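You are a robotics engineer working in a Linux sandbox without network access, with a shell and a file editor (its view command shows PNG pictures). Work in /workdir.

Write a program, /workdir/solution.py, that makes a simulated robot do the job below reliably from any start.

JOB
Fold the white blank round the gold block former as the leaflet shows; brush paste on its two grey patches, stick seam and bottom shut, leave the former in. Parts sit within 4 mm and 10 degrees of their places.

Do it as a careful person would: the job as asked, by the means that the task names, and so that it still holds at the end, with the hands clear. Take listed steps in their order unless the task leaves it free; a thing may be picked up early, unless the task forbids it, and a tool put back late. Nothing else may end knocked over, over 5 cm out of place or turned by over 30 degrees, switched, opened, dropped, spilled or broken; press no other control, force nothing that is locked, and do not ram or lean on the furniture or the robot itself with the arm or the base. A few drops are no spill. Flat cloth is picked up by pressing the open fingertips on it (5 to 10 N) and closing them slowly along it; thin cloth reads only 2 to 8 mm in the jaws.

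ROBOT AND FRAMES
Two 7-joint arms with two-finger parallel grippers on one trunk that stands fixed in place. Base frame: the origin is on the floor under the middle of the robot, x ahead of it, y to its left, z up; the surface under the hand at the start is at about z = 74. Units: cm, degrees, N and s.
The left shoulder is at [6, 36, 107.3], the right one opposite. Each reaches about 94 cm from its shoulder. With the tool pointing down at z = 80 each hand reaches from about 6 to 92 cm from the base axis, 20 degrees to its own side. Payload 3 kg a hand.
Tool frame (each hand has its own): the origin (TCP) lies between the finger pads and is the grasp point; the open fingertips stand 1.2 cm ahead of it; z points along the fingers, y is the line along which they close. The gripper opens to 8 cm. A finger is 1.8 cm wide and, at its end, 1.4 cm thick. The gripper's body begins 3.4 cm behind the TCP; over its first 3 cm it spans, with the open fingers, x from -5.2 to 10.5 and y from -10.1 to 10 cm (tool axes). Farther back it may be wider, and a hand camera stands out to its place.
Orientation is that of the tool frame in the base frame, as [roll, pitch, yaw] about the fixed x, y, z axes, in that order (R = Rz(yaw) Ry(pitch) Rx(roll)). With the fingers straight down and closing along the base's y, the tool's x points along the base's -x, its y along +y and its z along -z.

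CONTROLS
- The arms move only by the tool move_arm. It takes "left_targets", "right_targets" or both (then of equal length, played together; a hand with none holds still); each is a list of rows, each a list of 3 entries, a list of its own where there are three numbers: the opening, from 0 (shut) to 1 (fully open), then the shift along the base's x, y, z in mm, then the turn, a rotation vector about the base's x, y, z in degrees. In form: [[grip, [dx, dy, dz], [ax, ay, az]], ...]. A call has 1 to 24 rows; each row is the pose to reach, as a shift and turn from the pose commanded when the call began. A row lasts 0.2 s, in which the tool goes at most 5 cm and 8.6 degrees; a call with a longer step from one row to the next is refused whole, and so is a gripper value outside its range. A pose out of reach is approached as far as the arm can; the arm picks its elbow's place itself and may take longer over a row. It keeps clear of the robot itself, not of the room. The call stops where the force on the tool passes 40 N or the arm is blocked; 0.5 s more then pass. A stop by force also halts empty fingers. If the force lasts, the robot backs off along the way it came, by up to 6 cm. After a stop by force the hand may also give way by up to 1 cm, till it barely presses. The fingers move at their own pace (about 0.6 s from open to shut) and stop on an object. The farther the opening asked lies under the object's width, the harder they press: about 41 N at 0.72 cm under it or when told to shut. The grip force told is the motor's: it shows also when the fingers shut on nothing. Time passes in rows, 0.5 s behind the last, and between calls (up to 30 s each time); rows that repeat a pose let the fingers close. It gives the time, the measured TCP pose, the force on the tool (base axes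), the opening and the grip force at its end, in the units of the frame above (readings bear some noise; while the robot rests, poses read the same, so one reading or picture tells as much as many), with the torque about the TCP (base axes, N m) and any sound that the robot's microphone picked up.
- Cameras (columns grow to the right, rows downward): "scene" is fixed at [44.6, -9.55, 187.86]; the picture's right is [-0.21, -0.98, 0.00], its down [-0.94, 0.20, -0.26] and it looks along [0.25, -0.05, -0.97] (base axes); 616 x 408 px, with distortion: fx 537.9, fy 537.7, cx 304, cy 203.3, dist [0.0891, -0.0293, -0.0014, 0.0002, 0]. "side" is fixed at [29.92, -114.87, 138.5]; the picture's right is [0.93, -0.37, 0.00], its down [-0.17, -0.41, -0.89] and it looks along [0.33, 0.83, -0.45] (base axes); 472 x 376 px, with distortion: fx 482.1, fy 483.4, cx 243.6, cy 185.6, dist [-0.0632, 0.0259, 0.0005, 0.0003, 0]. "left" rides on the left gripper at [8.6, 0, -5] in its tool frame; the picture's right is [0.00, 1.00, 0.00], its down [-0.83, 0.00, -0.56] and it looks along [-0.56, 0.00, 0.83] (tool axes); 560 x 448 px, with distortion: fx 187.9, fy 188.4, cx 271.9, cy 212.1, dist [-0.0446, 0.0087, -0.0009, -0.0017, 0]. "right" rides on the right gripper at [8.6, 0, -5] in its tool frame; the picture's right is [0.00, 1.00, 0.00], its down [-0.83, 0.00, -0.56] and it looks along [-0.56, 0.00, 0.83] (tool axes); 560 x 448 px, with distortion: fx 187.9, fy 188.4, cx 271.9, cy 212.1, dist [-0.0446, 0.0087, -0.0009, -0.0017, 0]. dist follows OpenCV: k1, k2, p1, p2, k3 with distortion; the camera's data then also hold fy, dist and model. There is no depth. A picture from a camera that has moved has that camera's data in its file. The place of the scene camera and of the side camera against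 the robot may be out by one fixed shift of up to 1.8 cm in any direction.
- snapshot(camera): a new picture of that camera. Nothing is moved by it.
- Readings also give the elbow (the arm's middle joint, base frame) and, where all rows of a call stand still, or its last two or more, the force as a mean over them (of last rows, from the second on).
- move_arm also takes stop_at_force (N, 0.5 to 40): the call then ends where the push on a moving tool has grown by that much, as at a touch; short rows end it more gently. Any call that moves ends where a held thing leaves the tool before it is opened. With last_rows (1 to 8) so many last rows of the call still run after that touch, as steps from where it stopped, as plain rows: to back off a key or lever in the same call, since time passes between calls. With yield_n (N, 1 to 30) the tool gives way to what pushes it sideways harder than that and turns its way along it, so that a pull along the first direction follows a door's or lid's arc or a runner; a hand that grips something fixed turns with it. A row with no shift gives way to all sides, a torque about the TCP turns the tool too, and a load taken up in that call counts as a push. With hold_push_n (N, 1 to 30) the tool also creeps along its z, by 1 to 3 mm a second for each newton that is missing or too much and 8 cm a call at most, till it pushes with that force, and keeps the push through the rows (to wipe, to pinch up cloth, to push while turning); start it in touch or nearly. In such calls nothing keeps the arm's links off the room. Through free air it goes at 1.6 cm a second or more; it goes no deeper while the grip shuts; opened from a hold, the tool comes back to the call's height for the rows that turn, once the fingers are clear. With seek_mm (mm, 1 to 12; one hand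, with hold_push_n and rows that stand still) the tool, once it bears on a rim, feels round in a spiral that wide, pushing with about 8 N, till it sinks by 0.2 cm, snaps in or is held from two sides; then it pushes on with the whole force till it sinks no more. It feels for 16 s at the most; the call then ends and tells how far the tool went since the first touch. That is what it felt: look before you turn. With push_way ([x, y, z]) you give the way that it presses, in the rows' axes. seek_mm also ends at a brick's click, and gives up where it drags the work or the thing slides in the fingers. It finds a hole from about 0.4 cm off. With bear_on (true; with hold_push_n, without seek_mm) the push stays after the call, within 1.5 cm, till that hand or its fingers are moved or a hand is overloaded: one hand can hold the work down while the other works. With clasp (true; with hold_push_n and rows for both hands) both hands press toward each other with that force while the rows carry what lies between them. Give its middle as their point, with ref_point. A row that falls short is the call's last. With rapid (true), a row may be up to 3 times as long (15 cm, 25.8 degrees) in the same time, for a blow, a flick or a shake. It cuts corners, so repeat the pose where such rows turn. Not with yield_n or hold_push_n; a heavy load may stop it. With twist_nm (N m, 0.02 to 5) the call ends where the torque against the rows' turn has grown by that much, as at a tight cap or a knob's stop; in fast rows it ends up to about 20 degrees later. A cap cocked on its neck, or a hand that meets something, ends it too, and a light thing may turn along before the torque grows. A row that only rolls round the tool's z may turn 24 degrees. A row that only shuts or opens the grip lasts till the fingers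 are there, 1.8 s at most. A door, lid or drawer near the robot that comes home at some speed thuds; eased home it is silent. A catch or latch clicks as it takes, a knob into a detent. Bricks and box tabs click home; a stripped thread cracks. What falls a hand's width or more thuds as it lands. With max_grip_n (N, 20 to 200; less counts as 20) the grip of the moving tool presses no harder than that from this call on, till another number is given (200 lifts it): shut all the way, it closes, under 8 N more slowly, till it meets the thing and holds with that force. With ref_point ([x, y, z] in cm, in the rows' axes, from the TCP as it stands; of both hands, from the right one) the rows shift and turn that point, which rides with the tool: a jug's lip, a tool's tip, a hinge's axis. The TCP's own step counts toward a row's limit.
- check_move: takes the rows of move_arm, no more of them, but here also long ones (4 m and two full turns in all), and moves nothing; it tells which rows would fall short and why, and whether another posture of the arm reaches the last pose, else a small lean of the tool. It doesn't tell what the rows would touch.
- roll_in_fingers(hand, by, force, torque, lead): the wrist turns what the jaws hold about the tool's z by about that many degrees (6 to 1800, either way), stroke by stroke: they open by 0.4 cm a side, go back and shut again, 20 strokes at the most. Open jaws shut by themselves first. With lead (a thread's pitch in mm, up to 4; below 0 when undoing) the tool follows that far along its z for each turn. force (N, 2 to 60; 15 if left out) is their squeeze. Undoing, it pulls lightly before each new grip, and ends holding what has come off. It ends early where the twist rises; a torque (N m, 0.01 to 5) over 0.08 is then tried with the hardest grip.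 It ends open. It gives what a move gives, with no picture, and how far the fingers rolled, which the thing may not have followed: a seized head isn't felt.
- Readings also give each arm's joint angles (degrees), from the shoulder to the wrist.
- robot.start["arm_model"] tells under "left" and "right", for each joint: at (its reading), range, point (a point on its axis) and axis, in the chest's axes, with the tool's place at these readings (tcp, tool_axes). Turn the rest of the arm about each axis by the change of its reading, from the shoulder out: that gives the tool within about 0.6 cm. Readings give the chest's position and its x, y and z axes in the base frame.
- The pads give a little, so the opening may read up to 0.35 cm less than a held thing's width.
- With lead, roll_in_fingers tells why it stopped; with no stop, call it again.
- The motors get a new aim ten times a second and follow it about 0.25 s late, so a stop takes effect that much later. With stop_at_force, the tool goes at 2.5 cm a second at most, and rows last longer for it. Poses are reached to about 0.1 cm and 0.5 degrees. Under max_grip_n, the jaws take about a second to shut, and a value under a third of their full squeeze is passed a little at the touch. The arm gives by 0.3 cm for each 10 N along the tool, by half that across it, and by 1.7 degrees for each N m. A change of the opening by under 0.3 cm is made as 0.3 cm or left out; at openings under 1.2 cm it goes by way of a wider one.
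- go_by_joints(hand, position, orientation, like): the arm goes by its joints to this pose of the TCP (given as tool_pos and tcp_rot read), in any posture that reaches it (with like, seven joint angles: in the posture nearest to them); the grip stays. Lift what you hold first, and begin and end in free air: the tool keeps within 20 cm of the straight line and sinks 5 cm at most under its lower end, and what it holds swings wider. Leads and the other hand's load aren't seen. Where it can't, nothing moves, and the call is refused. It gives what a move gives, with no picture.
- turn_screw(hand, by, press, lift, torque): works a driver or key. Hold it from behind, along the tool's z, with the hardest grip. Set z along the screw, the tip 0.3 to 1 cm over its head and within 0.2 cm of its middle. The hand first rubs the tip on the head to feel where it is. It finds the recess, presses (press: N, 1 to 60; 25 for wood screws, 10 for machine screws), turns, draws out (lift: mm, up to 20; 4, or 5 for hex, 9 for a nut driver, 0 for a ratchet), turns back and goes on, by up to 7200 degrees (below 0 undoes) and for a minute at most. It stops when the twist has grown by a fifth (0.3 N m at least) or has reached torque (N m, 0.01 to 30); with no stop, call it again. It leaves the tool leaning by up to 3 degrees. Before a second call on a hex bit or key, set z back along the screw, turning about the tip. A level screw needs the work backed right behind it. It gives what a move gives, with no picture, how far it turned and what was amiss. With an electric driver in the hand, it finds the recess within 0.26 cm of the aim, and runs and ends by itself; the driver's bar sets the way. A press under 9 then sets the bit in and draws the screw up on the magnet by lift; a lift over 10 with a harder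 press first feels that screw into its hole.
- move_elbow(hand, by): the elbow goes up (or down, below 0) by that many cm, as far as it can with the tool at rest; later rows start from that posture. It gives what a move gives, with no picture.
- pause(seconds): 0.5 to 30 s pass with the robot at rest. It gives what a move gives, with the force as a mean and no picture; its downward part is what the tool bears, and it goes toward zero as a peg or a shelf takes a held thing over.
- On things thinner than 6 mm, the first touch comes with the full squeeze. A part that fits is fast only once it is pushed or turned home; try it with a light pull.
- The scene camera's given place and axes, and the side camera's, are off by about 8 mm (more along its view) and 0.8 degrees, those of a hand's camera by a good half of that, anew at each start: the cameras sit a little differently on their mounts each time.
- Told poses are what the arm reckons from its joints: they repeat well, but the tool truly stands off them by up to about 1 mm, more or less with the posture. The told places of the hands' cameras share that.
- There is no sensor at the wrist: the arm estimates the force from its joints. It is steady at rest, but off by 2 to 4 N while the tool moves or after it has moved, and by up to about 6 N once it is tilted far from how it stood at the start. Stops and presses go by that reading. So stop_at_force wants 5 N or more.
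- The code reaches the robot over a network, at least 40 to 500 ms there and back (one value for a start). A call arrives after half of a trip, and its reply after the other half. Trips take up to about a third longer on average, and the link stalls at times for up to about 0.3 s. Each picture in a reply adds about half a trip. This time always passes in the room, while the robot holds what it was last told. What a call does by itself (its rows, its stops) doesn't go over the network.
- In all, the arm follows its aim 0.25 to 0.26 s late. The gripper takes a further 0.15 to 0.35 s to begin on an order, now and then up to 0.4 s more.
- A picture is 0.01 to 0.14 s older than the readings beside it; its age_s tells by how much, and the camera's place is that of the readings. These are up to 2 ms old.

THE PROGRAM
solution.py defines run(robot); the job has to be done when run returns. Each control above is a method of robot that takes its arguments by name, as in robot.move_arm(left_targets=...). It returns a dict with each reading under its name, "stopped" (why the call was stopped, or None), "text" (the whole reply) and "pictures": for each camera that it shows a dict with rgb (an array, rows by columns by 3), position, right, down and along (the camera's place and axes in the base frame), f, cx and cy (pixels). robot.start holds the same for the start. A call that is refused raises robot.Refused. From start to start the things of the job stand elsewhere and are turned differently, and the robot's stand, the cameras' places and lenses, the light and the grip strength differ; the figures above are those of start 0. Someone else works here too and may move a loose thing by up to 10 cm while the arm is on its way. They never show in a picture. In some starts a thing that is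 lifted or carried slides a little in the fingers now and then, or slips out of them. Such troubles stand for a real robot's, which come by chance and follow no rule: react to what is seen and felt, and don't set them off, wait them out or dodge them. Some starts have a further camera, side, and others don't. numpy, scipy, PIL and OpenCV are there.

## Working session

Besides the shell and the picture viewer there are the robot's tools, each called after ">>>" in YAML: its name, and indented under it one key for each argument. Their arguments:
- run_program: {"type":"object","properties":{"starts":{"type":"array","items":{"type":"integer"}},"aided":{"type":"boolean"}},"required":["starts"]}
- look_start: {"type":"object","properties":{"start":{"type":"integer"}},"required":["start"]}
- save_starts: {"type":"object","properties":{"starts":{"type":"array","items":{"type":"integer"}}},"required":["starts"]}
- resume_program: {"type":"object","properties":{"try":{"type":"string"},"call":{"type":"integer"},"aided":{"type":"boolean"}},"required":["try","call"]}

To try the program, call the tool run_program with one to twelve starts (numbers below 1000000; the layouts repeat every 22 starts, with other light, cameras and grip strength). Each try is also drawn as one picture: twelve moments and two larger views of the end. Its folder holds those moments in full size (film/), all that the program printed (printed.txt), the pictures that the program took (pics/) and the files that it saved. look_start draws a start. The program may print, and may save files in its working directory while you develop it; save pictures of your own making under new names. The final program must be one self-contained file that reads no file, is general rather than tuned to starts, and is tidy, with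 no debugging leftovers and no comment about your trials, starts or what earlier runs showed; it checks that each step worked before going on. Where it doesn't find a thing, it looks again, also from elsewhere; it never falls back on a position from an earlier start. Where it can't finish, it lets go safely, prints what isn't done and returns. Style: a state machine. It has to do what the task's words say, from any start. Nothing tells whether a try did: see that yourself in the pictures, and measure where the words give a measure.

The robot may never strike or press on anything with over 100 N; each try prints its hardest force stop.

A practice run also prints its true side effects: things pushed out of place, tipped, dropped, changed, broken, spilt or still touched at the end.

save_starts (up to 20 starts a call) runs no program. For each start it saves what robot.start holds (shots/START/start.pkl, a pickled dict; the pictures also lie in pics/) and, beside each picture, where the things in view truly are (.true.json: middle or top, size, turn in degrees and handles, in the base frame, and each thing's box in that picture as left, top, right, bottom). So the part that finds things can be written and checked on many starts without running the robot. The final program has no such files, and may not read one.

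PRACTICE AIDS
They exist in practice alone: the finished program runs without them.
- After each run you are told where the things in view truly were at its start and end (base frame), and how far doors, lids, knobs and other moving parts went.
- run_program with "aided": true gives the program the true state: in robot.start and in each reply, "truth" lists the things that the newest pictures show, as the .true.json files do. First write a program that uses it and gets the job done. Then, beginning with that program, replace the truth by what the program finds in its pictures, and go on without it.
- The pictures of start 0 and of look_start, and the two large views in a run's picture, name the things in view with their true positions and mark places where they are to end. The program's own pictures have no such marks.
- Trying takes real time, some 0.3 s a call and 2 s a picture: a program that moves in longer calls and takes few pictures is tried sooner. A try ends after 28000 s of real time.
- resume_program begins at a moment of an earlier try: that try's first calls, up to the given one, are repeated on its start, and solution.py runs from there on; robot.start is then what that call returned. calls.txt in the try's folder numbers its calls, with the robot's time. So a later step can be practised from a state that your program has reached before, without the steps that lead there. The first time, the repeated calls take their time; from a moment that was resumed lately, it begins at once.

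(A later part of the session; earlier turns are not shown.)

```bash
cd /workdir && cat src/a_geometry.py src/b_models.py src/c_vision.py
```

```text
from collections import Counter

import cv2
import numpy as np
from scipy import ndimage
from scipy.spatial.transform import Rotation

# ---------------------------------------------------------------- geometry

TABLE = 74.0
HANDS = ('left', 'right')


def sind(a):
    return np.sin(np.radians(a))


def cosd(a):
    return np.cos(np.radians(a))


def wrap(a):
    return (a + 180) % 360 - 180


def near(a, ref):
    """The angle equal to a, modulo a full turn, that lies nearest to ref."""
    return ref + wrap(a - ref)


def norm(v):
    return np.linalg.norm(v, axis=-1)


def rx(a):
    return np.array([[1, 0, 0], [0, cosd(a), -sind(a)], [0, sind(a), cosd(a)]])


def ry(a):
    return np.array([[cosd(a), 0, sind(a)], [0, 1, 0], [-sind(a), 0, cosd(a)]])


def rz(a):
    return np.array([[cosd(a), -sind(a), 0], [sind(a), cosd(a), 0], [0, 0, 1]])


def tool(az, tilt=0, roll=0):
    """Tool axes: camera toward azimuth az, fingers down but leaning to az by tilt, to az + 90 by roll."""
    return rz(az) @ ry(-tilt) @ rx(roll + 180)


def tool_angles(axes):
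    """The inverse of tool."""
    az, pitch, roll = Rotation.from_matrix(axes @ rx(180)).as_euler('ZYX', degrees=True)
    return np.array([az, -pitch, roll])


class Frame:
    """A place on the table: origin and yaw."""

    def __init__(self, x, y, yaw):
        self.xy, self.yaw = np.array([x, y], float), yaw

    def __call__(self, points):
        return np.asarray(points, float) @ rz(self.yaw).T + np.r_[self.xy, TABLE]

    def local(self, points):
        return (np.asarray(points, float) - np.r_[self.xy, TABLE]) @ rz(self.yaw)

    def moved(self, x, y, turn=0):
        return Frame(*self((x, y, 0))[:2], self.yaw + turn)

    def offset(self, other):
        """Where another frame lies in this one: x, y, turn."""
        return np.r_[self.local(other((0, 0, 0)))[:2], wrap(other.yaw - self.yaw)]

    def pose(self, point, az, tilt=0, at=(0, 0, 0), bank=0):
        """The hand pose [x, y, z, az, tilt, roll] that puts the tool's point `at` on a point of this frame.

        bank turns the hand about the frame's x.
        """
        axes = rz(self.yaw) @ rx(bank) @ tool(az, tilt)
        return np.r_[self(point) - axes @ at, tool_angles(axes)]


BASE = Frame(0, 0, 0)


# ---------------------------------------------------------------- models of the things
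#
# A model is a list of (kind, corners) with flat, convex faces. The blank's frame has its origin in
# the middle of the back panel's bottom crease, x toward the front panel and y toward the open end.
# The former's frame lies under its middle, y toward the red band.

WOOD, PLAIN, PAPER, GOLD, BLUE, MARK = range(6)
HALF, LENGTH, HEIGHT = 5.0, 16.25, 5.66
HOME = 10.3
BRIDGE = 2.6
CREASES = ('right', 'front', 'left', 'seam', 'right_tuck', 'left_tuck', 'inner', 'outer')
PATCHES = ('seam', 'bottom')
OPEN = np.array([3.6, 8.1, 11, 22, 24, 24, 21.5, 25.5])


def rectangle(x0, x1, y0, y1, z=0.0):
    return np.array([[x0, y0, z], [x1, y0, z], [x1, y1, z], [x0, y1, z]], float)


def prism(kind, side, top, foot):
    low = top * [1, 1, 0] + [0, 0, foot]
    return [(kind, top)] + [(side, np.array([top[i - 1], top[i], low[i], low[i - 1]])) for i in range(len(top))]


def disc(radius, z, n=16):
    a = np.arange(n) * 360 / n
    return np.c_[radius * cosd(a), radius * sind(a), np.full(n, z)]


def panel_axes(angles):
    """Origin and axes of the back, right side, front, left side and seam flap."""
    back = (np.array([0, 0, 0.04]), np.eye(3))
    chain = [back]
    for sign, width, a, b in ((1, 5.63, *angles[:2]), (-1, 5.49, *angles[2:4])):
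        origin, axes = back[0] + [sign * HALF, 0, 0], ry(-sign * a)
        chain += [(origin, axes), (origin + axes @ [sign * width, 0, 0], ry(-sign * (a + b)))]
    return chain


def flap_axes(panel, x, y, angle):
    return panel[0] + panel[1] @ [x, y, 0], panel[1] @ rx(-angle)


def on(part, points):
    return part[0] + np.asarray(points, float) @ part[1].T


def blank_model(angles=OPEN):
    back, right, front, left, seam = panel_axes(angles)
    faces = [(PAPER, on(back, rectangle(-HALF, HALF, 0, LENGTH))),
             (PAPER, on(right, rectangle(0, 5.63, 0.26, LENGTH))),
             (PAPER, on(front, rectangle(0, 9.88, 0.13, LENGTH))),
             (PAPER, on(left, rectangle(-5.49, 0, 0.26, LENGTH))),
             (PAPER, on(seam, [[0, 0.5, 0], [0, LENGTH, 0], [-2.78, LENGTH, 0], [-2.78, 1.5, 0]])),
             (MARK, on(front, rectangle(7.6, 9.38, 1.75, 15.3, 0.02)))]
    flaps = ((right, 2.81, 0.26, 2.65, 1.15, 3.36), (left, -2.75, 0.26, 2.65, 1.15, 3.36),
             (front, 4.95, 0.13, 4.95, 2.4, 3.97), (back, 0, 0, 5, 2.4, 4.18))
    for (panel, x, y, foot, tip, length), angle in zip(flaps, angles[4:]):
        flap = flap_axes(panel, x, y, angle)
        faces.append((PAPER, on(flap, [[-foot, 0, 0], [foot, 0, 0], [tip, -length, 0], [-tip, -length, 0]])))
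    return faces + [(MARK, on(flap, rectangle(-1.95, 1.95, -3.67, -2.15, 0.02)))]


BAND = rectangle(-4.9, 4.9, 7.28, 8.58, 5.31)


def former_model(_=None):
    marks = (rectangle(1.28, 4.05, -3.22, 3.22, 5.31), rectangle(-4.05, -1.28, -3.22, 3.22, 5.31), BAND)
    return prism(GOLD, PLAIN, rectangle(-4.9, 4.9, -10, 10, 5.3), 0) + [(MARK, m) for m in marks]


def pot_model(_=None):
    return (prism(PLAIN, PLAIN, disc(2.7, 5, 8), 0) + prism(BLUE, BLUE, disc(2.2, 6.6), 6.2)
            + prism(PLAIN, PLAIN, disc(0.9, 12.4, 8), 6.6))


class Thing:
    """A model with what is known of it: x, y, yaw and the angles of its creases."""

    def __init__(self, name, model, kind, angles=()):
        self.name, self.model, self.kind = name, model, kind
        self.state = np.r_[0.0, 0.0, 0.0, angles]
        self.angles = np.array(angles, float)

    @property
    def frame(self):
        return Frame(*self.state[:3])

    def put(self, frame):
        self.state[:3] = *frame.xy, frame.yaw

    def faces(self):
        return [(kind, self.frame(corners)) for kind, corners in self.model(self.state[3:])]

    def corners(self, state):
        return Frame(*state[:3])(np.vstack([corners for _, corners in self.model(state[3:])]))


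# ---------------------------------------------------------------- vision

# The mix of red, green and blue that grows on stepping onto each kind from a lower one.
TELL = np.array([[0, 0, 0], [0, 0, 0], [0, 0, 1], [0, 1, -1], [-1, 0, 1], [0, -1, 0]], float)
CELL = 0.5
GRID_X, GRID_Y = np.meshgrid(np.arange(20, 115, CELL), np.arange(-75, 55, CELL), indexing='ij')


def cell(xy):
    """Index into the table grid."""
    index = np.rint((np.asarray(xy)[..., :2] - [GRID_X[0, 0], GRID_Y[0, 0]]) / CELL).astype(int)
    return tuple(np.moveaxis(np.clip(index, 0, np.array(GRID_X.shape) - 1), -1, 0))


def cast(faces, origin, rays):
    """Kind of the first face that each ray meets, and how many ray lengths away it is."""
    kinds, depths = np.full(len(rays), WOOD), np.full(len(rays), np.inf)
    for kind, corners in faces:
        normal = np.cross(corners[1] - corners[0], corners[2] - corners[1])
        depth = (corners[0] - origin) @ normal / (rays @ normal + 1e-12)
        inward = np.cross(normal, np.roll(corners, -1, 0) - corners)
        inside = ((origin + depth[:, None] * rays) @ inward.T >= (corners * inward).sum(1)).all(1)
        hit = inside & (depth > 0) & (depth < depths)
        kinds[hit], depths[hit] = kind, depth[hit]
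    return kinds, depths


class Eye:
    """What is known of a hand camera: its colour gains and how it sits off its told place."""

    def __init__(self):
        self.gains = None
        self.mount = np.zeros(6)
        self.calibrated = False


class View:
    """One picture of a hand camera, sorted into kinds by colour."""

    def __init__(self, picture, eye):
        self.eye = eye
        self.position = np.array(picture['position'], float)
        self.axes = np.array([picture[k] for k in ('right', 'down', 'along')], float)
        self.focal = np.array([picture['f'], picture.get('fy', picture['f'])])
        self.centre = np.array([picture['cx'], picture['cy']])
        self.dist = picture.get('dist', [0] * 5)
        self.rgb = picture['rgb'].astype(np.float32)
        self.last_row = self.centre[1] + 0.24 * self.focal[1]
        if eye.gains is None:
            eye.gains = self.balance()
        self.rgb = np.minimum(self.rgb * eye.gains, 255 * eye.gains.min()).astype(np.float32)
        self.light = 128 * (self.rgb / 128) ** 2.2
        r, g, b = np.moveaxis(np.log(cv2.GaussianBlur(self.rgb, (0, 0), 0.8) + 2), -1, 0)
        u, v = r - g, g - b
        self.masks = {WOOD: (u > 0.14) & (u < 0.8) & (u - v > 0.02) & (g < np.log(150)),
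                      PAPER: (abs(u) < 0.16) & (abs(v) < 0.2) & (g > np.log(105)),
                      GOLD: (v - u > 0.29) & (u < 0.33) & (u > -0.1),
                      BLUE: b - r > 0.35}

    def balance(self):
        """Gains that give the table top its own colour."""
        pixels = self.rgb[:int(self.last_row):3, ::3].reshape(-1, 3) + 2
        u, v = np.log(pixels[:, 0] / pixels[:, 1]), np.log(pixels[:, 1] / pixels[:, 2])
        wood = (u > 0.2) & (u > v)
        if wood.mean() < 0.05:
            return np.ones(3)
        return np.exp([0.42 - np.median(u[wood]), 0, np.median(v[wood]) - 0.23])

    def local(self, points, mount=None):
        mount = self.eye.mount if mount is None else mount
        p = (points - self.position) @ self.axes.T - mount[:3]
        return p + np.cross(np.radians(mount[3:]), p)

    @property
    def origin(self):
        return self.position + self.eye.mount[:3] @ self.axes

    def project(self, points, mount=None):
        p = self.local(points, mount)
        x, y = np.moveaxis(p[..., :2] / np.maximum(p[..., 2:], 1e-3), -1, 0)
        k1, k2, p1, p2, k3 = self.dist
        r2 = x * x + y * y
        radial = 1 + r2 * (k1 + r2 * (k2 + r2 * k3))
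        bent = np.stack([x * radial + 2 * p1 * x * y + p2 * (r2 + 2 * x * x),
                         y * radial + 2 * p2 * x * y + p1 * (r2 + 2 * y * y)], -1)
        return np.where(r2[..., None] < 6, bent * self.focal + self.centre, -1e3)

    def shows(self, pixels):
        """Whether pixels lie in the picture and clear of the hand's own fingers."""
        return ((pixels > 3) & (pixels < [self.rgb.shape[1] - 4, self.last_row])).all(-1)

    def sample(self, image, pixels):
        flat = pixels.astype(np.float32).reshape(len(pixels), -1, 2)
        values = cv2.remap(image.astype(np.float32), flat, None, cv2.INTER_LINEAR, borderMode=cv2.BORDER_REPLICATE)
        return values.reshape(pixels.shape[:-1] + image.shape[2:])

    def share(self, kind, points):
        """How far each point looks like a kind, 0 to 1; NaN where it is out of view."""
        pixels = self.project(points)
        return np.where(self.shows(pixels), self.sample(self.masks[kind], pixels), np.nan)

    def plan(self, kind, height=0.0):
        """The same over the table grid, at a height above the table."""
        return self.share(kind, np.dstack([GRID_X, GRID_Y, np.full(GRID_X.shape, TABLE + height)]))

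    def edges(self, thing, others, reach):
        """Look for a thing's edges within `reach` cm of where they are expected.

        Gives the edge points as mixes of the model's corners, their normals in the picture, the
        offsets along these at which edges were met, and which points had one.
        """
        own = thing.faces()
        corners = np.vstack([c for _, c in own])
        mixes, ways, first = [], [], 0
        for _, face in own:
            for i in range(len(face)):
                a, b = first + i, first + (i + 1) % len(face)
                n = int(np.ceil(norm(corners[b] - corners[a]) / 0.8))
                t = (np.arange(n) + 0.5) / n
                mix = np.zeros((n, len(corners)))
                mix[:, a], mix[:, b] = 1 - t, t
                mixes.append(mix)
                ways.append(np.tile(corners[b] - corners[a], (n, 1)))
            first += len(face)
        mix, way = np.vstack(mixes), np.vstack(ways)
        points = mix @ corners
        rays = points - self.origin
        across = np.cross(rays, way)
        across *= (1.5 * norm(rays) / self.focal[0] / (norm(across) + 1e-9))[:, None]
        faces = own + [f for other in others for f in other.faces()]
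        ahead, behind = (cast(faces, self.origin, rays + s * across)[0] for s in (1, -1))
        kind = np.maximum(ahead, behind)
        just = [cast(faces, self.origin, rays + s * 0.02 * across) for s in (1, -1)]
        pixels = self.project(points)
        keep = ((ahead != behind) & (kind > PLAIN) & (just[0][0] == ahead) & (just[1][0] == behind)
                & (np.minimum(just[0][1], just[1][1]) > 0.997) & self.shows(pixels))
        if not keep.any():
            return mix[keep], np.zeros((0, 2)), np.zeros(0), np.zeros(0, bool)
        mix, points, pixels, kind = mix[keep], points[keep], pixels[keep], kind[keep]
        along = self.project(points + 0.001 * way[keep]) - pixels
        along /= norm(along)[:, None] + 1e-12
        normal = along[:, ::-1] * [1, -1]
        onto = self.project(points + across[keep] * np.sign(ahead - behind)[keep, None]) - pixels
        normal *= np.sign((normal * onto).sum(1))[:, None]
        span = max(2.5, reach * self.focal[0] / np.median(norm(rays)))
        t = np.arange(-np.ceil(span) - 1, np.ceil(span) + 1.1, 0.5)
        line = pixels[:, None] + t[:, None] * normal[:, None]
        colours = np.mean([self.sample(self.light, line + s * along[:, None]) for s in (-1, 0, 1)], 0)
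        profile = ndimage.gaussian_filter1d((colours * TELL[kind][:, None]).sum(-1), 1.5, order=1) * 2
        best = 2 + np.argmax((profile * np.exp(-0.5 * (t / span) ** 2))[:, 2:-2], 1)
        a, b, c = (profile[np.arange(len(best)), best + i] for i in (-1, 0, 1))
        shift = t[best] + 0.5 * np.clip(0.5 * (a - c) / np.minimum(a - 2 * b + c, -1e-6), -1, 1)
        return mix, normal, (pixels * normal).sum(1) + shift, b > 4


def fit(thing, views, others=(), reaches=(0.8, 0.4, 0.2), calibrate=False):
    """Lay a thing's model on its edges in the views; with calibrate, their camera's mount too.

    Gives, for each view, the share of the expected edge points that were met, and their number.
    """
    eye, n = views[0].eye, len(thing.state)
    expected = np.r_[thing.state[:3], thing.angles, np.zeros(6)]
    spread = np.r_[5, 5, 20, np.full(n - 3, 1.5), 0.3, 0.3, 0.6, [0.3] * 3]
    free = n + 6 * calibrate
    for reach in reaches:
        found = [view.edges(thing, others, reach) for view in views]
        met = np.concatenate([f[3] for f in found])

        def misses(p):
            corners, mount = thing.corners(p[:n]), p[n:] if calibrate else None
            return np.concatenate([(view.project(mix @ corners, mount) * normal).sum(1) - offset
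                                   for view, (mix, normal, offset, _) in zip(views, found)])

        p = np.r_[thing.state, eye.mount]
        miss = misses(p)
        slope = np.array([misses(p + 0.01 * d) - miss for d in np.eye(n + 6)[:free]]).T / 0.01
        step = np.zeros(free)
        for scale in np.geomspace(0.6 + 5 * reach, 0.5 + reach, 6):
            weight = met / (1 + ((miss + slope @ step) / scale) ** 2) / scale ** 2
            step = -np.linalg.solve(slope.T * weight @ slope + np.diag(spread[:free] ** -2.0),
                                    slope.T * weight @ miss + ((p - expected) / spread ** 2)[:free])
        p[:free] += step
        thing.state, eye.mount = p[:n], p[n:]
    close = abs(miss + slope @ step) < (1.0 if calibrate or eye.calibrated else 1.5)
    good = np.split(met & close, np.cumsum([len(f[3]) for f in found])[:-1])
    return np.array([g.sum() / max(len(g), 1) for g in good]), np.array([len(g) for g in good])


def mean_share(shares):
    """The mean over views of shares that may be out of view."""
    shares = np.array(shares)
    return (np.nansum(shares, 0) + 0.03) / (np.isfinite(shares).sum(0) + 0.1)


def candidates(thing, views, count=4):
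    """The places on the table that look most like a thing: rows of x, y, yaw."""
    faces = thing.model(thing.angles)
    r = int(max(norm(corners[:, :2]).max() for _, corners in faces) / CELL) + 5
    x, y = np.mgrid[-r:r + 1, -r:r + 1] * CELL
    above = np.array([0, 0, 1e4])
    kinds, depths = cast(faces, above, np.c_[x.ravel(), y.ravel(), np.zeros(x.size)] - above)
    top = kinds.reshape(x.shape) == thing.kind
    gap, nearest = ndimage.distance_transform_edt(~top, return_indices=True)
    ring = (gap > 0) & (gap < 3.5)
    heights = ((1 - depths) * above[2]).reshape(x.shape)[tuple(nearest)]
    yaws = [0] if thing.kind == BLUE else np.arange(0, 360, 6)
    turns = [cv2.getRotationMatrix2D((r, r), float(yaw), 1) for yaw in yaws]
    scores = 0
    for level in np.unique(heights[top] // 1):
        layer = heights // 1 == level
        plan = mean_share([view.plan(thing.kind, heights[layer & top].mean()) for view in views]).astype(np.float32)
        template = (layer * (top / top.sum() - ring / ring.sum())).astype(np.float32)
        scores = scores + np.array([cv2.filter2D(plan, -1, cv2.warpAffine(template, m, x.shape)) for m in turns])
    peaks = np.argwhere(scores == ndimage.maximum_filter(scores, 9, mode='wrap'))
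    peaks = peaks[np.argsort(-scores[tuple(peaks.T)])[:count]]
    return [(GRID_X[i, j], GRID_Y[i, j], yaws[k]) for k, i, j in peaks]


def search(thing, views, others=()):
    """Find a thing anywhere in the views. Gives the share of its edges that were met."""
    best, best_state = 0, thing.state.copy()
    for place in candidates(thing, views):
        thing.state = np.r_[place, thing.angles]
        for view in views:
            (share,), (number,) = fit(thing, [view], others, (2, 1.2, 0.6, 0.3))
            score = share * number / (number + 4)
            if score > best:
                best, best_state = score, thing.state.copy()
    thing.state = best_state
    if thing.kind == GOLD:
        band = np.c_[np.linspace(-4, 4, 9), np.tile(BAND.mean(0)[1:], (9, 1))]
        gold = [np.mean(mean_share([view.share(GOLD, thing.frame(band * [1, s, 1])) for view in views]))
                for s in (1, -1)]
        if gold[0] > gold[1]:
            thing.put(thing.frame.moved(0, 0, 180))
    return best


def crease_angle(blank, view, creases):
    """The angle that the given creases must share for the blank's outline to be the one in a view."""
    seen = np.where(view.masks[WOOD] | view.masks[GOLD], -1, 1)

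    def agreement(angle):
        angles = blank.state[3:].copy()
        angles[[CREASES.index(name) for name in creases]] = angle
        drawn = np.zeros(seen.shape, np.uint8)
        for _, corners in blank.model(angles):
            cv2.fillConvexPoly(drawn, np.rint(view.project(blank.frame(corners))).astype(np.int32), 1)
        return (drawn * seen).sum()
    return max(range(90, 9, -4), key=agreement)


def paste_cover(blank, view, patch):
    """The share of a grey patch's length that shows the paste, which is as light as the paper."""
    corners = [c for kind, c in blank.faces() if kind == MARK][PATCHES.index(patch)]
    across, along = sorted((corners[1] - corners[0], corners[3] - corners[0]), key=norm)
    line = corners.mean(0) + np.linspace(-0.4, 0.4, 25)[:, None] * along
    grey = view.rgb[..., 0]
    inside = view.sample(grey, view.project(line[:, None] + np.linspace(-0.25, 0.25, 7)[:, None] * across))
    beside = view.sample(grey, view.project(line[:, None] + np.array([[-0.7], [0.7]]) * across))
    return np.mean(inside.max(1) > 0.88 * np.median(beside.max(1)))
```

```bash
cd /workdir && cat src/d_arms.py src/e_layout.py src/f_job.py
```

```text
# ---------------------------------------------------------------- arms
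#
# A hand pose is [x, y, z, az, tilt, roll]; openings are in cm.

SHOULDER = {'left': np.array([6, 36, 107.3]), 'right': np.array([6, -36, 107.3])}
PARK = {'left': (32, 46, 106, 180, 0, 0), 'right': (32, -42, 106, 180, 0, 0)}
OTHER = {'left': 'right', 'right': 'left'}
WRIST_RANGE = 158


class Setback(Exception):
    """A step did not go as planned."""


def bearing(hand, point):
    dx, dy = np.asarray(point)[:2] - SHOULDER[hand][:2]
    return np.degrees(np.arctan2(dy, dx))


def mid_azimuth(hand, point):
    """The hand's azimuth at a point with its wrist in the middle of its range."""
    return bearing(hand, point) + (135 if hand == 'left' else 225)


def spare_reach(hand, pose):
    """How much farther the arm could comfortably stretch at a pose."""
    axis = tool(*pose[3:])[:, 2]
    wrist = pose[:3] - 20.7 * axis - SHOULDER[hand]
    return 70.5 - np.hypot(wrist @ axis, norm(wrist - (wrist @ axis) * axis) - 8.8)


def reachable(hand, pose):
    return spare_reach(hand, pose) > 0 and abs(wrap(pose[3] - mid_azimuth(hand, pose))) < WRIST_RANGE


def within_reach(hand, pose):
    """The pose, drawn back toward the shoulder as far as needed."""
    pose = np.array(pose, float)
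    while spare_reach(hand, pose) < 2:
        pose[:2] -= cosd(bearing(hand, pose)), sind(bearing(hand, pose))
    return pose


def turn_between(a, b):
    return Rotation.from_matrix(tool(*b[3:]) @ tool(*a[3:]).T).as_rotvec(degrees=True)


class Arms:
    """Moves the hands to absolute poses and keeps the newest readings."""

    def __init__(self, robot):
        self.robot, self.reply = robot, robot.start
        self.pose = {h: np.array([0, 0, 0, mid_azimuth(h, self.reply[h + '_tool_pos']), 0, 0]) for h in HANDS}
        self.opening = {h: min(8.0, self.width(h)) for h in HANDS}
        for hand in HANDS:
            self.sync(hand)

    def width(self, hand):
        return self.reply[hand + '_width']

    def force(self, hand):
        return np.array(self.reply[hand + '_wrist_force'])

    def measured(self, hand):
        axes = Rotation.from_euler('xyz', self.reply[hand + '_tcp_rot'], degrees=True).as_matrix()
        az, tilt, roll = tool_angles(axes)
        return np.r_[self.reply[hand + '_tool_pos'], near(az, self.pose[hand][3]), tilt, roll]

    def sync(self, hand):
        self.pose[hand] = self.measured(hand)

    def rows(self, hand, goals, step=4.5, opening=None):
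        """Cut a path through poses (or points) into rows of at most `step` cm and 8 degrees."""
        rows, pose = [], self.pose[hand]
        opening = self.opening[hand] if opening is None else opening
        for goal in goals:
            goal = np.r_[goal, pose[len(goal):]]
            goal[3] = near(goal[3], pose[3] if abs(wrap(goal[3] - pose[3])) < 15 else mid_azimuth(hand, goal))
            way = goal - pose
            turn = np.hypot(abs(way[3]) + abs(way[5]), way[4])
            n = max(1, int(np.ceil(max(norm(way[:3]) / step, turn / 8) - 1e-6)))
            rows += [(pose + way * i / n, opening) for i in range(1, n + 1)]
            pose = goal
        return rows

    def play(self, plan, **options):
        """Play rows for one hand or both. Tells whether a stop at a touch, if asked for, ended them."""
        total, done = max(map(len, plan.values())), 0
        plan = {hand: rows + rows[-1:] * (total - len(rows)) for hand, rows in plan.items()}
        while done < total:
            n = min(24, total - done)
            while any(abs(pose - self.pose[hand])[3:].sum() > 150
                      for hand, rows in plan.items() for pose, _ in rows[done:done + n]):
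                n -= 1
            targets = {hand + '_targets': [[opening / 8, ((pose - self.pose[hand])[:3] * 10).tolist(),
                                            turn_between(self.pose[hand], pose).tolist()]
                                           for pose, opening in rows[done:done + n]]
                       for hand, rows in plan.items()}
            self.reply = self.robot.move_arm(**targets, **options)
            done += n
            for hand, rows in plan.items():
                self.pose[hand], self.opening[hand] = rows[done - 1]
            short = any(norm((self.measured(h) - self.pose[h])[:3]) > 1.5
                        or norm(turn_between(self.measured(h), self.pose[h])) > 6 for h in plan)
            if self.reply['stopped'] or short:
                for hand in plan:
                    self.sync(hand)
                if self.reply['stopped'] and 'stop_at_force' in options:
                    return True
                raise Setback('the move ended early: ' + (self.reply['stopped'] or 'it fell short'))
        return False

    def move(self, hand, *goals, step=4.5, opening=None, **options):
        return self.play({hand: self.rows(hand, goals, step, opening)}, **options)

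    def move_both(self, goals, opening=None):
        self.play({hand: self.rows(hand, [goal], opening=opening) for hand, goal in goals.items()})

    def settle(self, hand, *goals, step=4.5, opening=None):
        """Move through free air, and take out what the arm is off by at the end."""
        self.move(hand, *goals, step=step, opening=opening)
        goal, measured = self.pose[hand], self.measured(hand)
        if norm((measured - goal)[:3]) > 0.07 or norm(turn_between(measured, goal)) > 0.4:
            self.sync(hand)
            self.move(hand, goal, goal)

    def shift(self, hand, by, step=3.0, **options):
        return self.move(hand, self.pose[hand][:3] + by, step=step, **options)

    def rise(self, hand, height, step=3.0):
        """Go straight up to a height above the table, unless higher already."""
        if self.pose[hand][2] < TABLE + height - 0.1:
            self.shift(hand, (0, 0, TABLE + height - self.pose[hand][2]), step)

    def grip(self, hand, opening):
        self.move(hand, *[self.pose[hand]] * 4, opening=opening)

    def touch(self, hand, by, force=7):
        """Creep along a shift until the hand meets something. Tells whether it did."""
        return self.shift(hand, by, 0.12, stop_at_force=force)

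    def wait(self, seconds):
        self.reply = self.robot.pause(seconds=seconds)

    def park(self, hand):
        if norm((self.pose[hand] - PARK[hand])[:3]) > 1:
            self.rise(hand, 22)
            self.move(hand, PARK[hand])


# ---------------------------------------------------------------- room on the table

GRASP = 4.65
GAP = 0.1
CENTROID = np.array([3.8, 7, 0])
FOLD_YAW = 90


def outline(corners, spacing=1.5):
    return np.vstack([np.linspace(a, b, int(norm(b - a) / spacing) + 1, endpoint=False)
                      for a, b in zip(corners, np.roll(corners, -1, 0))])


def hull(faces):
    points = np.vstack([corners for _, corners in faces])
    return points[cv2.convexHull(points[:, :2].astype(np.float32), returnPoints=False).ravel()]


def depth_inside(mask):
    return (ndimage.distance_transform_edt(mask) - ndimage.distance_transform_edt(~mask)) * CELL


def covered(corners):
    """The cells of the table grid under a convex outline."""
    mask = np.zeros(GRID_X.shape, np.uint8)
    cv2.fillConvexPoly(mask, np.array(cell(corners)[::-1], np.int32).T.copy(), 1)
    return mask > 0


def shadow(thing, view):
    """The cells that a thing hides from a view."""
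    rays = thing.corners(thing.state) - view.origin
    return covered(hull([(WOOD, view.origin + rays * (TABLE - view.origin[2]) / rays[:, 2:])]))


BLANK_RIM = outline(hull(blank_model()))
FORMER_RIM = outline(hull(former_model()))
LOADED_RIM = np.vstack([BLANK_RIM, FORMER_RIM + [0, HOME, 0]])
BACK_RIM = outline(rectangle(-HALF, HALF, 0, LENGTH))
HANDS_AREA = np.mgrid[-22:27:15j, -14:17:10j, 0:1].reshape(3, -1).T
WRISTS_AREA = np.mgrid[-18:18:13j, -21:-14:4j, 0:1].reshape(3, -1).T


def holding(frame, side, lift=0.0):
    """The pose that holds a former standing at a frame; side says which end the camera is over."""
    return frame.pose((0, 0, GRASP + lift), 90 * side)


def sides(hand, *frames):
    """The ways in which a hand can hold a former at all of these frames."""
    return [side for side in (1, -1) if all(reachable(hand, holding(frame, side)) for frame in frames)]


def between(a, b, n):
    """n frames on the straight way from frame a to frame b, turning about the blank's centroid."""
    start, end = a(CENTROID)[:2], b(CENTROID)[:2]
    return [about(start + (end - start) * t, a.yaw + (b.yaw - a.yaw) * t) for t in np.arange(1, n + 1) / n]


def about(centroid, yaw):
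    return Frame(*(centroid - (rz(yaw) @ CENTROID)[:2]), yaw)


def crowding(clearances, wanted):
    return np.sum(np.maximum(0, wanted - np.asarray(clearances)) ** 2)


class Layout:
    """Where the table is bare, not counting the blank and the former, and what follows from that."""

    def __init__(self, views, blank, former, pot):
        self.blank, self.former, self.pot = blank, former, pot
        bare, taken, hidden = (np.zeros(GRID_X.shape, bool) for _ in range(3))
        for view in views:
            behind = ndimage.binary_dilation(shadow(blank, view) | shadow(former, view), iterations=4)
            wood = view.plan(WOOD)
            bare |= wood > 0.5 if view.eye.calibrated else ndimage.binary_erosion(wood > 0.5, iterations=3)
            taken |= (wood <= 0.5) & ~behind
            hidden |= behind
        bare |= hidden & ~taken
        bare = ndimage.binary_opening(ndimage.binary_closing(bare, iterations=2), iterations=3)
        pieces, _ = ndimage.label(bare)
        bare = pieces == pieces[cell(blank.frame(CENTROID))]
        bare &= ~covered(pot.frame(disc(3, 0)))
        before_edge = (np.cumsum(bare, 0) == 0) & bare.any(0)
        self.table, self.room = depth_inside(bare), depth_inside(bare | before_edge)
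        spots = [Frame(x, y, FOLD_YAW) for x in range(48, 63) for y in range(-14, 11)]
        self.site = min(spots, key=self.site_cost)

    def clearance(self, frame, rim, things=()):
        """How far a rim at a frame stays from whatever is on the table, the given things included."""
        points = frame(rim)
        gaps = [self.room[cell(points)].min()]
        for thing in things:
            edge = hull(thing.faces())[:, :2].astype(np.float32)
            gaps += [-cv2.pointPolygonTest(edge, (float(x), float(y)), True) for x, y, _ in points]
        return min(gaps)

    def support(self, frame, rim):
        return self.table[cell(frame(rim))].min()

    def site_cost(self, site):
        """The hands need room on three sides, and the arm on the pot's side some more."""
        beside_pot = -site.local(self.pot.frame((0, 0, 0)))[0]
        gaps = self.clearance(site, HANDS_AREA), self.clearance(site, WRISTS_AREA), self.support(site, BACK_RIM)
        return crowding(gaps, 3) + 0.5 * crowding(beside_pot, 34) + 0.3 * norm(site.xy - (56, -1))

    def at_site(self, frame):
        return abs(wrap(frame.yaw - FOLD_YAW)) < 5 and norm(frame.xy - self.site.xy) < 2

    def loadable(self, frame, margin=0.0):
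        """Whether the right hand can set the former on a blank that lies at a frame."""
        seat = frame.moved(0, HOME)
        return (spare_reach('right', holding(seat, 1)) > margin
                and self.clearance(seat, FORMER_RIM[FORMER_RIM[:, 1] > 5]) > 1.2 + margin)

    def blank_shift(self):
        """The easiest slide that makes the blank loadable."""
        frame = self.blank.frame
        shifts = [r * np.array([cosd(a), sind(a)]) for r in range(3, 19, 2) for a in range(0, 360, 15)]

        def cost(shift):
            way = [Frame(*(frame.xy + shift * t), frame.yaw) for t in (0.25, 0.5, 0.75, 1)]
            gaps = [self.clearance(f, BLANK_RIM, [self.former]) for f in way]
            return norm(shift) + 4 * crowding(gaps, 2) + 500 * (not self.loadable(way[-1], 2))
        return min(shifts, key=cost)

    def former_spot(self, cost, turns=(0,)):
        """The cheapest place for the former, clear of the rest, from which it can go on."""
        frame = self.former.frame
        spots = [Frame(x, y, frame.yaw + turn) for x in range(38, 80, 3) for y in range(-25, 25, 3) for turn in turns]
        best, best_cost = None, 400
        for spot, least in sorted(((s, norm(frame.offset(s) * [1, 1, 0.1])) for s in spots), key=lambda pair: pair[1]):
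            if least < best_cost:
                total = least + cost(spot) + 4 * crowding(
                    [self.clearance(spot, FORMER_RIM, [self.blank]), self.support(spot, FORMER_RIM) + 2], 3)
                if total < best_cost:
                    best, best_cost = spot, total
        if best is None:
            raise Setback('there is no room for the former')
        return best

    def drag_way(self, side):
        """Cost and frames of the best way to the site for the blank under the held former.

        It slides to a roomy place, turns there as far as the wrist allows and slides on.
        """
        start = self.blank.frame
        first, last = (holding(f.moved(0, HOME), side) for f in (start, self.site))
        az = near(first[3], mid_azimuth('right', first))
        limits = mid_azimuth('right', last) + np.array([-1, 1]) * (WRIST_RANGE - 6) - az
        needed = wrap(FOLD_YAW - start.yaw)
        turn, left_over = min(((np.clip(t, *limits), abs(t - np.clip(t, *limits)))
                               for t in (needed, needed - 360 * np.sign(needed))), key=lambda pair: pair[1])
        end = about(self.site(CENTROID)[:2], start.yaw + turn)
        options = []
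        for pivot in self.site(CENTROID)[:2] + np.mgrid[-3:16:3, -15:10:3].reshape(2, -1).T:
            before, after = about(pivot, start.yaw), about(pivot, end.yaw)
            lengths = norm(before.xy - start.xy), norm(end.xy - after.xy)
            way = (between(start, before, int(lengths[0] / 2) + 1) + between(before, after, int(abs(turn) / 6) + 1)
                   + between(after, end, int(lengths[1] / 2) + 1))
            gaps = [min(self.clearance(f, LOADED_RIM), self.support(f, BACK_RIM) + 3) for f in way]
            options.append((crowding(gaps, 4) + 0.3 * sum(lengths), way))
        cost, way = min(options, key=lambda option: option[0])
        return cost + 0.05 * abs(turn) + 20 * (left_over > 3), way


# ---------------------------------------------------------------- the job

WALL_HAND, FRONT_HAND = 'right', 'left'
# The fingertips' edges on the camera's side and on the other, in tool axes.
UPPER, LOWER = np.array([0.9, 0, 1.2]), np.array([-0.9, 0, 1.2])
BRUSH_GRIP, BRUSH_LENGTH, HANDLE = 10.0, 8.8, 1.73
BRUSH_HOLDS = ((95, -15), (110, -20), (125, -25))
STROKES = {'seam': ((19, 2.6, 1.9), (19, 14.6, 1.9), 0.6), 'bottom': ((-1.2, -2.7, 1.1), (1.2, -2.7, 1.1), 0.3)}
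SIDE = {WALL_HAND: -1, FRONT_HAND: 1}
SURVEYS = ((48, 14, -22), (54, 8, -28), (42, 24, -14))


def arc(centre, a0, a1, r0, r1, step=5):
    n = int(np.ceil(abs(a1 - a0) / step)) + 1
    return [(centre[0] + r * cosd(a), centre[1] + r * sind(a))
            for a, r in zip(np.linspace(a0, a1, n), np.linspace(r0, r1, n))]


class Job:
    """The state machine: each state is a method that returns the next state."""

    def __init__(self, robot):
        self.robot, self.arms = robot, Arms(robot)
        self.eyes = {hand: Eye() for hand in HANDS}
        self.blank = Thing('blank', blank_model, PAPER, OPEN)
        self.former = Thing('former', former_model, GOLD)
        self.pot = Thing('paste pot', pot_model, BLUE)
        self.layout = None
        self.bare = list(PATCHES)
        self.dipping = None
        self.visits = Counter()

    def run(self, state=None):
        state = state or self.survey
        while state:
            self.visits[state.__name__] += 1
            if self.visits[state.__name__] > 8:
                print('Not done:', state.__name__)
                return
            state = self.enter(state)

    def enter(self, state):
        try:
            return state()
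        except Setback as setback:
            print(f'{state.__name__}: {setback}')
            if state.__name__ in ('survey', 'choose', 'slide_blank', 'slide_former', 'relay', 'seat'):
                for hand in HANDS:
                    self.arms.grip(hand, 3.6)
                    self.arms.rise(hand, 24)
                return self.survey
            return None

    # ------------------------------------------------------------ looking

    def look(self, hand):
        return View(self.robot.snapshot(camera=hand)['pictures'][hand], self.eyes[hand])

    def others(self, thing):
        return [t for t in (self.blank, self.former) if t is not thing]

    def locate(self, thing, view, good=0.8):
        """Find a thing in a view, near where it is expected or else anywhere. Gives how far it is off."""
        before = thing.frame
        (share,), (number,) = fit(thing, [view], self.others(thing), (1.5, 0.8, 0.4, 0.2))
        if share < good or number < 8:
            if search(thing, [view], self.others(thing)) < good - 0.15:
                thing.put(before)
                raise Setback(f'the {thing.name} is not to be seen')
            fit(thing, [view], self.others(thing))
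        return norm(before.offset(thing.frame) * [1, 1, 0.15 * (thing is not self.pot)])

    def calibrate(self, hand):
        """See the blank from three sides, which tells how the camera sits on the hand."""
        views, thing = [], self.blank
        hover = within_reach(hand, (*thing.frame(CENTROID)[:2], TABLE + 27, 0, 0, 0))
        self.arms.park(OTHER[hand])
        for turn in (0, -85, 85):
            self.arms.move(hand, np.r_[hover[:3], 180 + bearing(hand, hover) / 2 + turn, 0, 0])
            views.append(self.look(hand))
        eye = self.eyes[hand]
        for _ in range(2):
            shares, _ = fit(thing, views, self.others(thing), (2, 1.2, 0.6, 0.3, 0.2), calibrate=True)
            eye.calibrated = shares.min() > 0.8
            if eye.calibrated:
                return views
            eye.mount = np.zeros(6)
            search(thing, views, self.others(thing))
        raise Setback(f'the views of the {thing.name} do not agree')

    def survey(self):
        """Find the three things and map the bare table."""
        x, left, right = SURVEYS[(self.visits['survey'] - 1) % len(SURVEYS)]
        views = []
        for tilt in (5, -15):
            self.arms.move_both({'left': (x, left, 107, 180, tilt, 0), 'right': (x, right, 107, 180, tilt, 0)}, 8)
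            views += [self.look(hand) for hand in HANDS]
        for thing, others in ((self.former, []), (self.blank, [self.former]), (self.pot, [])):
            if search(thing, views[2:], others) < 0.6:
                raise Setback(f'the {thing.name} is not to be seen')
        self.calibrate('left')
        close = self.calibrate('right')
        for thing in (self.former, self.pot):
            fit(thing, [views[3]] + close, self.others(thing), (2, 1, 0.5, 0.3))
        self.layout = Layout(views + close, self.blank, self.former, self.pot)
        return self.choose

    # ------------------------------------------------------------ the former onto the blank

    def choose(self):
        """Decide what brings the blank, with the former on it, nearer to where it is folded."""
        blank, former = self.blank.frame, self.former.frame
        x, y, turn = blank.moved(0, HOME + GAP).offset(former)
        slack = 1 + 0.3 * max(0, self.visits['seat'] - 2)
        if self.layout.at_site(blank) and abs(x) < 0.14 * slack and abs(y) < 0.4 and abs(turn) < 0.8 * slack:
            return self.take_brush
        if not self.layout.loadable(blank):
            return self.slide_blank
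        if sides('right', former, blank.moved(0, HOME)):
            return self.seat
        if sides('left', former) or sides('right', former):
            return self.relay
        return self.slide_former

    def slide(self, hand, point, shift):
        """Press the shut fingertips on a point and draw it along the table."""
        arms = self.arms
        arms.park(OTHER[hand])
        poses = [np.r_[point - tool(bearing(hand, point), tilt) @ (0, 0, 1.2), bearing(hand, point), tilt, 0]
                 for tilt in range(0, 41, 5)]
        pose = next((p for p in poses if spare_reach(hand, p) > 1), poses[-1])
        arms.rise(hand, 22)
        arms.move(hand, within_reach(hand, pose + [0, 0, 16, 0, 0, 0]), opening=0)
        arms.settle(hand, pose + [0, 0, 1.2, 0, 0, 0], step=2.5)
        if not arms.touch(hand, (0, 0, -1.6)):
            raise Setback('nothing lies under the fingers')
        arms.shift(hand, (0, 0, -0.25))
        arms.shift(hand, np.r_[shift, 0], step=1)
        arms.rise(hand, 24)

    def slide_blank(self):
        shift = self.layout.blank_shift()
        frame = self.blank.frame
        self.slide('right', frame(CENTROID), 1.1 * shift)
        self.blank.put(Frame(*(frame.xy + shift), frame.yaw))
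        self.arms.move('right', within_reach('right', np.r_[self.blank.frame(CENTROID)[:2], TABLE + 26, 260, 0, 0]), opening=8)
        self.locate(self.blank, self.look('right'))
        return self.choose

    def slide_former(self):
        frame = self.former.frame
        hand = max(HANDS, key=lambda h: spare_reach(h, holding(frame, 1)))
        spot = self.layout.former_spot(lambda s: 500 * (max(spare_reach(h, holding(s, 1)) for h in HANDS) < 3))
        self.slide(hand, frame((0, 0, 5.3)), spot.xy - frame.xy)
        self.former.put(spot)
        self.arms.move(hand, within_reach(hand, np.r_[spot.xy, TABLE + 24, self.arms.pose[hand][3], 0, 0]), opening=8)
        self.locate(self.former, self.look(hand))
        return self.choose

    def grasp_former(self, hand, side):
        """Take the former by the bridge between its pockets. Gives False if it was found elsewhere."""
        arms = self.arms
        arms.rise(hand, 18)
        arms.move(hand, within_reach(hand, holding(self.former.frame, side, 14)), opening=3.7)
        if self.locate(self.former, self.look(hand)) > 2.5:
            raise Setback('the former is not where it was')
        frame = self.former.frame
        arms.settle(hand, holding(frame, side, 6), holding(frame, side, 2.6), step=2.5)
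        if arms.move(hand, holding(frame, side), step=0.5, stop_at_force=9):
            raise Setback('the fingers missed the pockets')
        arms.grip(hand, 0)
        self.check_hold(hand, BRIDGE, 'former')

    def check_hold(self, hand, width, name):
        if not width - 0.5 < self.arms.width(hand) < width + 0.2:
            raise Setback(f'the {name} is not in the fingers')

    def carry_former(self, hand, side, target):
        """Lift the held former and set it down at a frame."""
        arms = self.arms
        lift = 1 if norm(self.former.frame.offset(target) * [1, 1, 0.2]) < 4 else 7
        arms.shift(hand, (0, 0, lift), step=1.5)
        arms.move(hand, holding(target, side, lift), step=3)
        self.check_hold(hand, BRIDGE, 'former')
        arms.settle(hand, holding(target, side, 0.7), step=1.5)
        if not arms.touch(hand, (0, 0, -1.3)):
            raise Setback('the former met nothing to stand on')
        self.former.put(target)

    def release_former(self, hand):
        self.arms.grip(hand, 3.7)
        self.arms.shift(hand, (0, 0, 2.5), step=1)
        self.arms.rise(hand, 24)

    def relay(self):
        """Set the former down where the right hand can take it on to the blank."""
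        hand = 'left' if sides('left', self.former.frame) else 'right'
        self.arms.park(OTHER[hand])
        frame, seat = self.former.frame, self.blank.frame.moved(0, HOME)

        def cost(spot):
            onward = all(sides('right', spot.moved(0, 0, t), seat) for t in (-4, 4))
            return 500 * (not (onward and sides(hand, frame, spot) and spare_reach('right', holding(spot, 1)) > 2))
        spot = self.layout.former_spot(cost, (0, -30, 30, -60, 60))
        side = min(sides(hand, frame, spot), key=lambda s: abs(wrap(frame.yaw + 90 * s - mid_azimuth(hand, frame.xy))))
        self.grasp_former(hand, side)
        self.carry_former(hand, side, spot)
        self.release_former(hand)
        self.locate(self.former, self.look(hand))
        return self.choose

    def seat(self):
        """Put the former on the back panel and, still holding it, draw the blank to the site."""
        arms, hand, blank = self.arms, 'right', self.blank.frame
        arms.park('left')
        options = sides(hand, self.former.frame, blank.moved(0, HOME))
        if self.layout.at_site(blank):
            way, seat = [], blank.moved(0, HOME + GAP)
            side = min(options, key=lambda s: abs(near(blank.yaw + 90 * s, mid_azimuth(hand, seat.xy)) - arms.pose[hand][3]))
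        else:
            (_, way), side = min(((self.layout.drag_way(s), s) for s in options), key=lambda pair: pair[0][0])
            seat = blank.moved(0, HOME)
        self.grasp_former(hand, side)
        self.carry_former(hand, side, seat)
        if way:
            level = arms.pose[hand][2] - TABLE - GRASP
            arms.shift(hand, (0, 0, -0.15))
            arms.move(hand, *[holding(f.moved(0, HOME), side, level - 0.15) for f in way])
            arms.shift(hand, (0, 0, 0.15))
            self.blank.put(way[-1])
            self.former.put(way[-1].moved(0, HOME))
        self.release_former(hand)
        view = self.look(hand)
        self.locate(self.former, view)
        self.locate(self.blank, view)
        return self.choose
```

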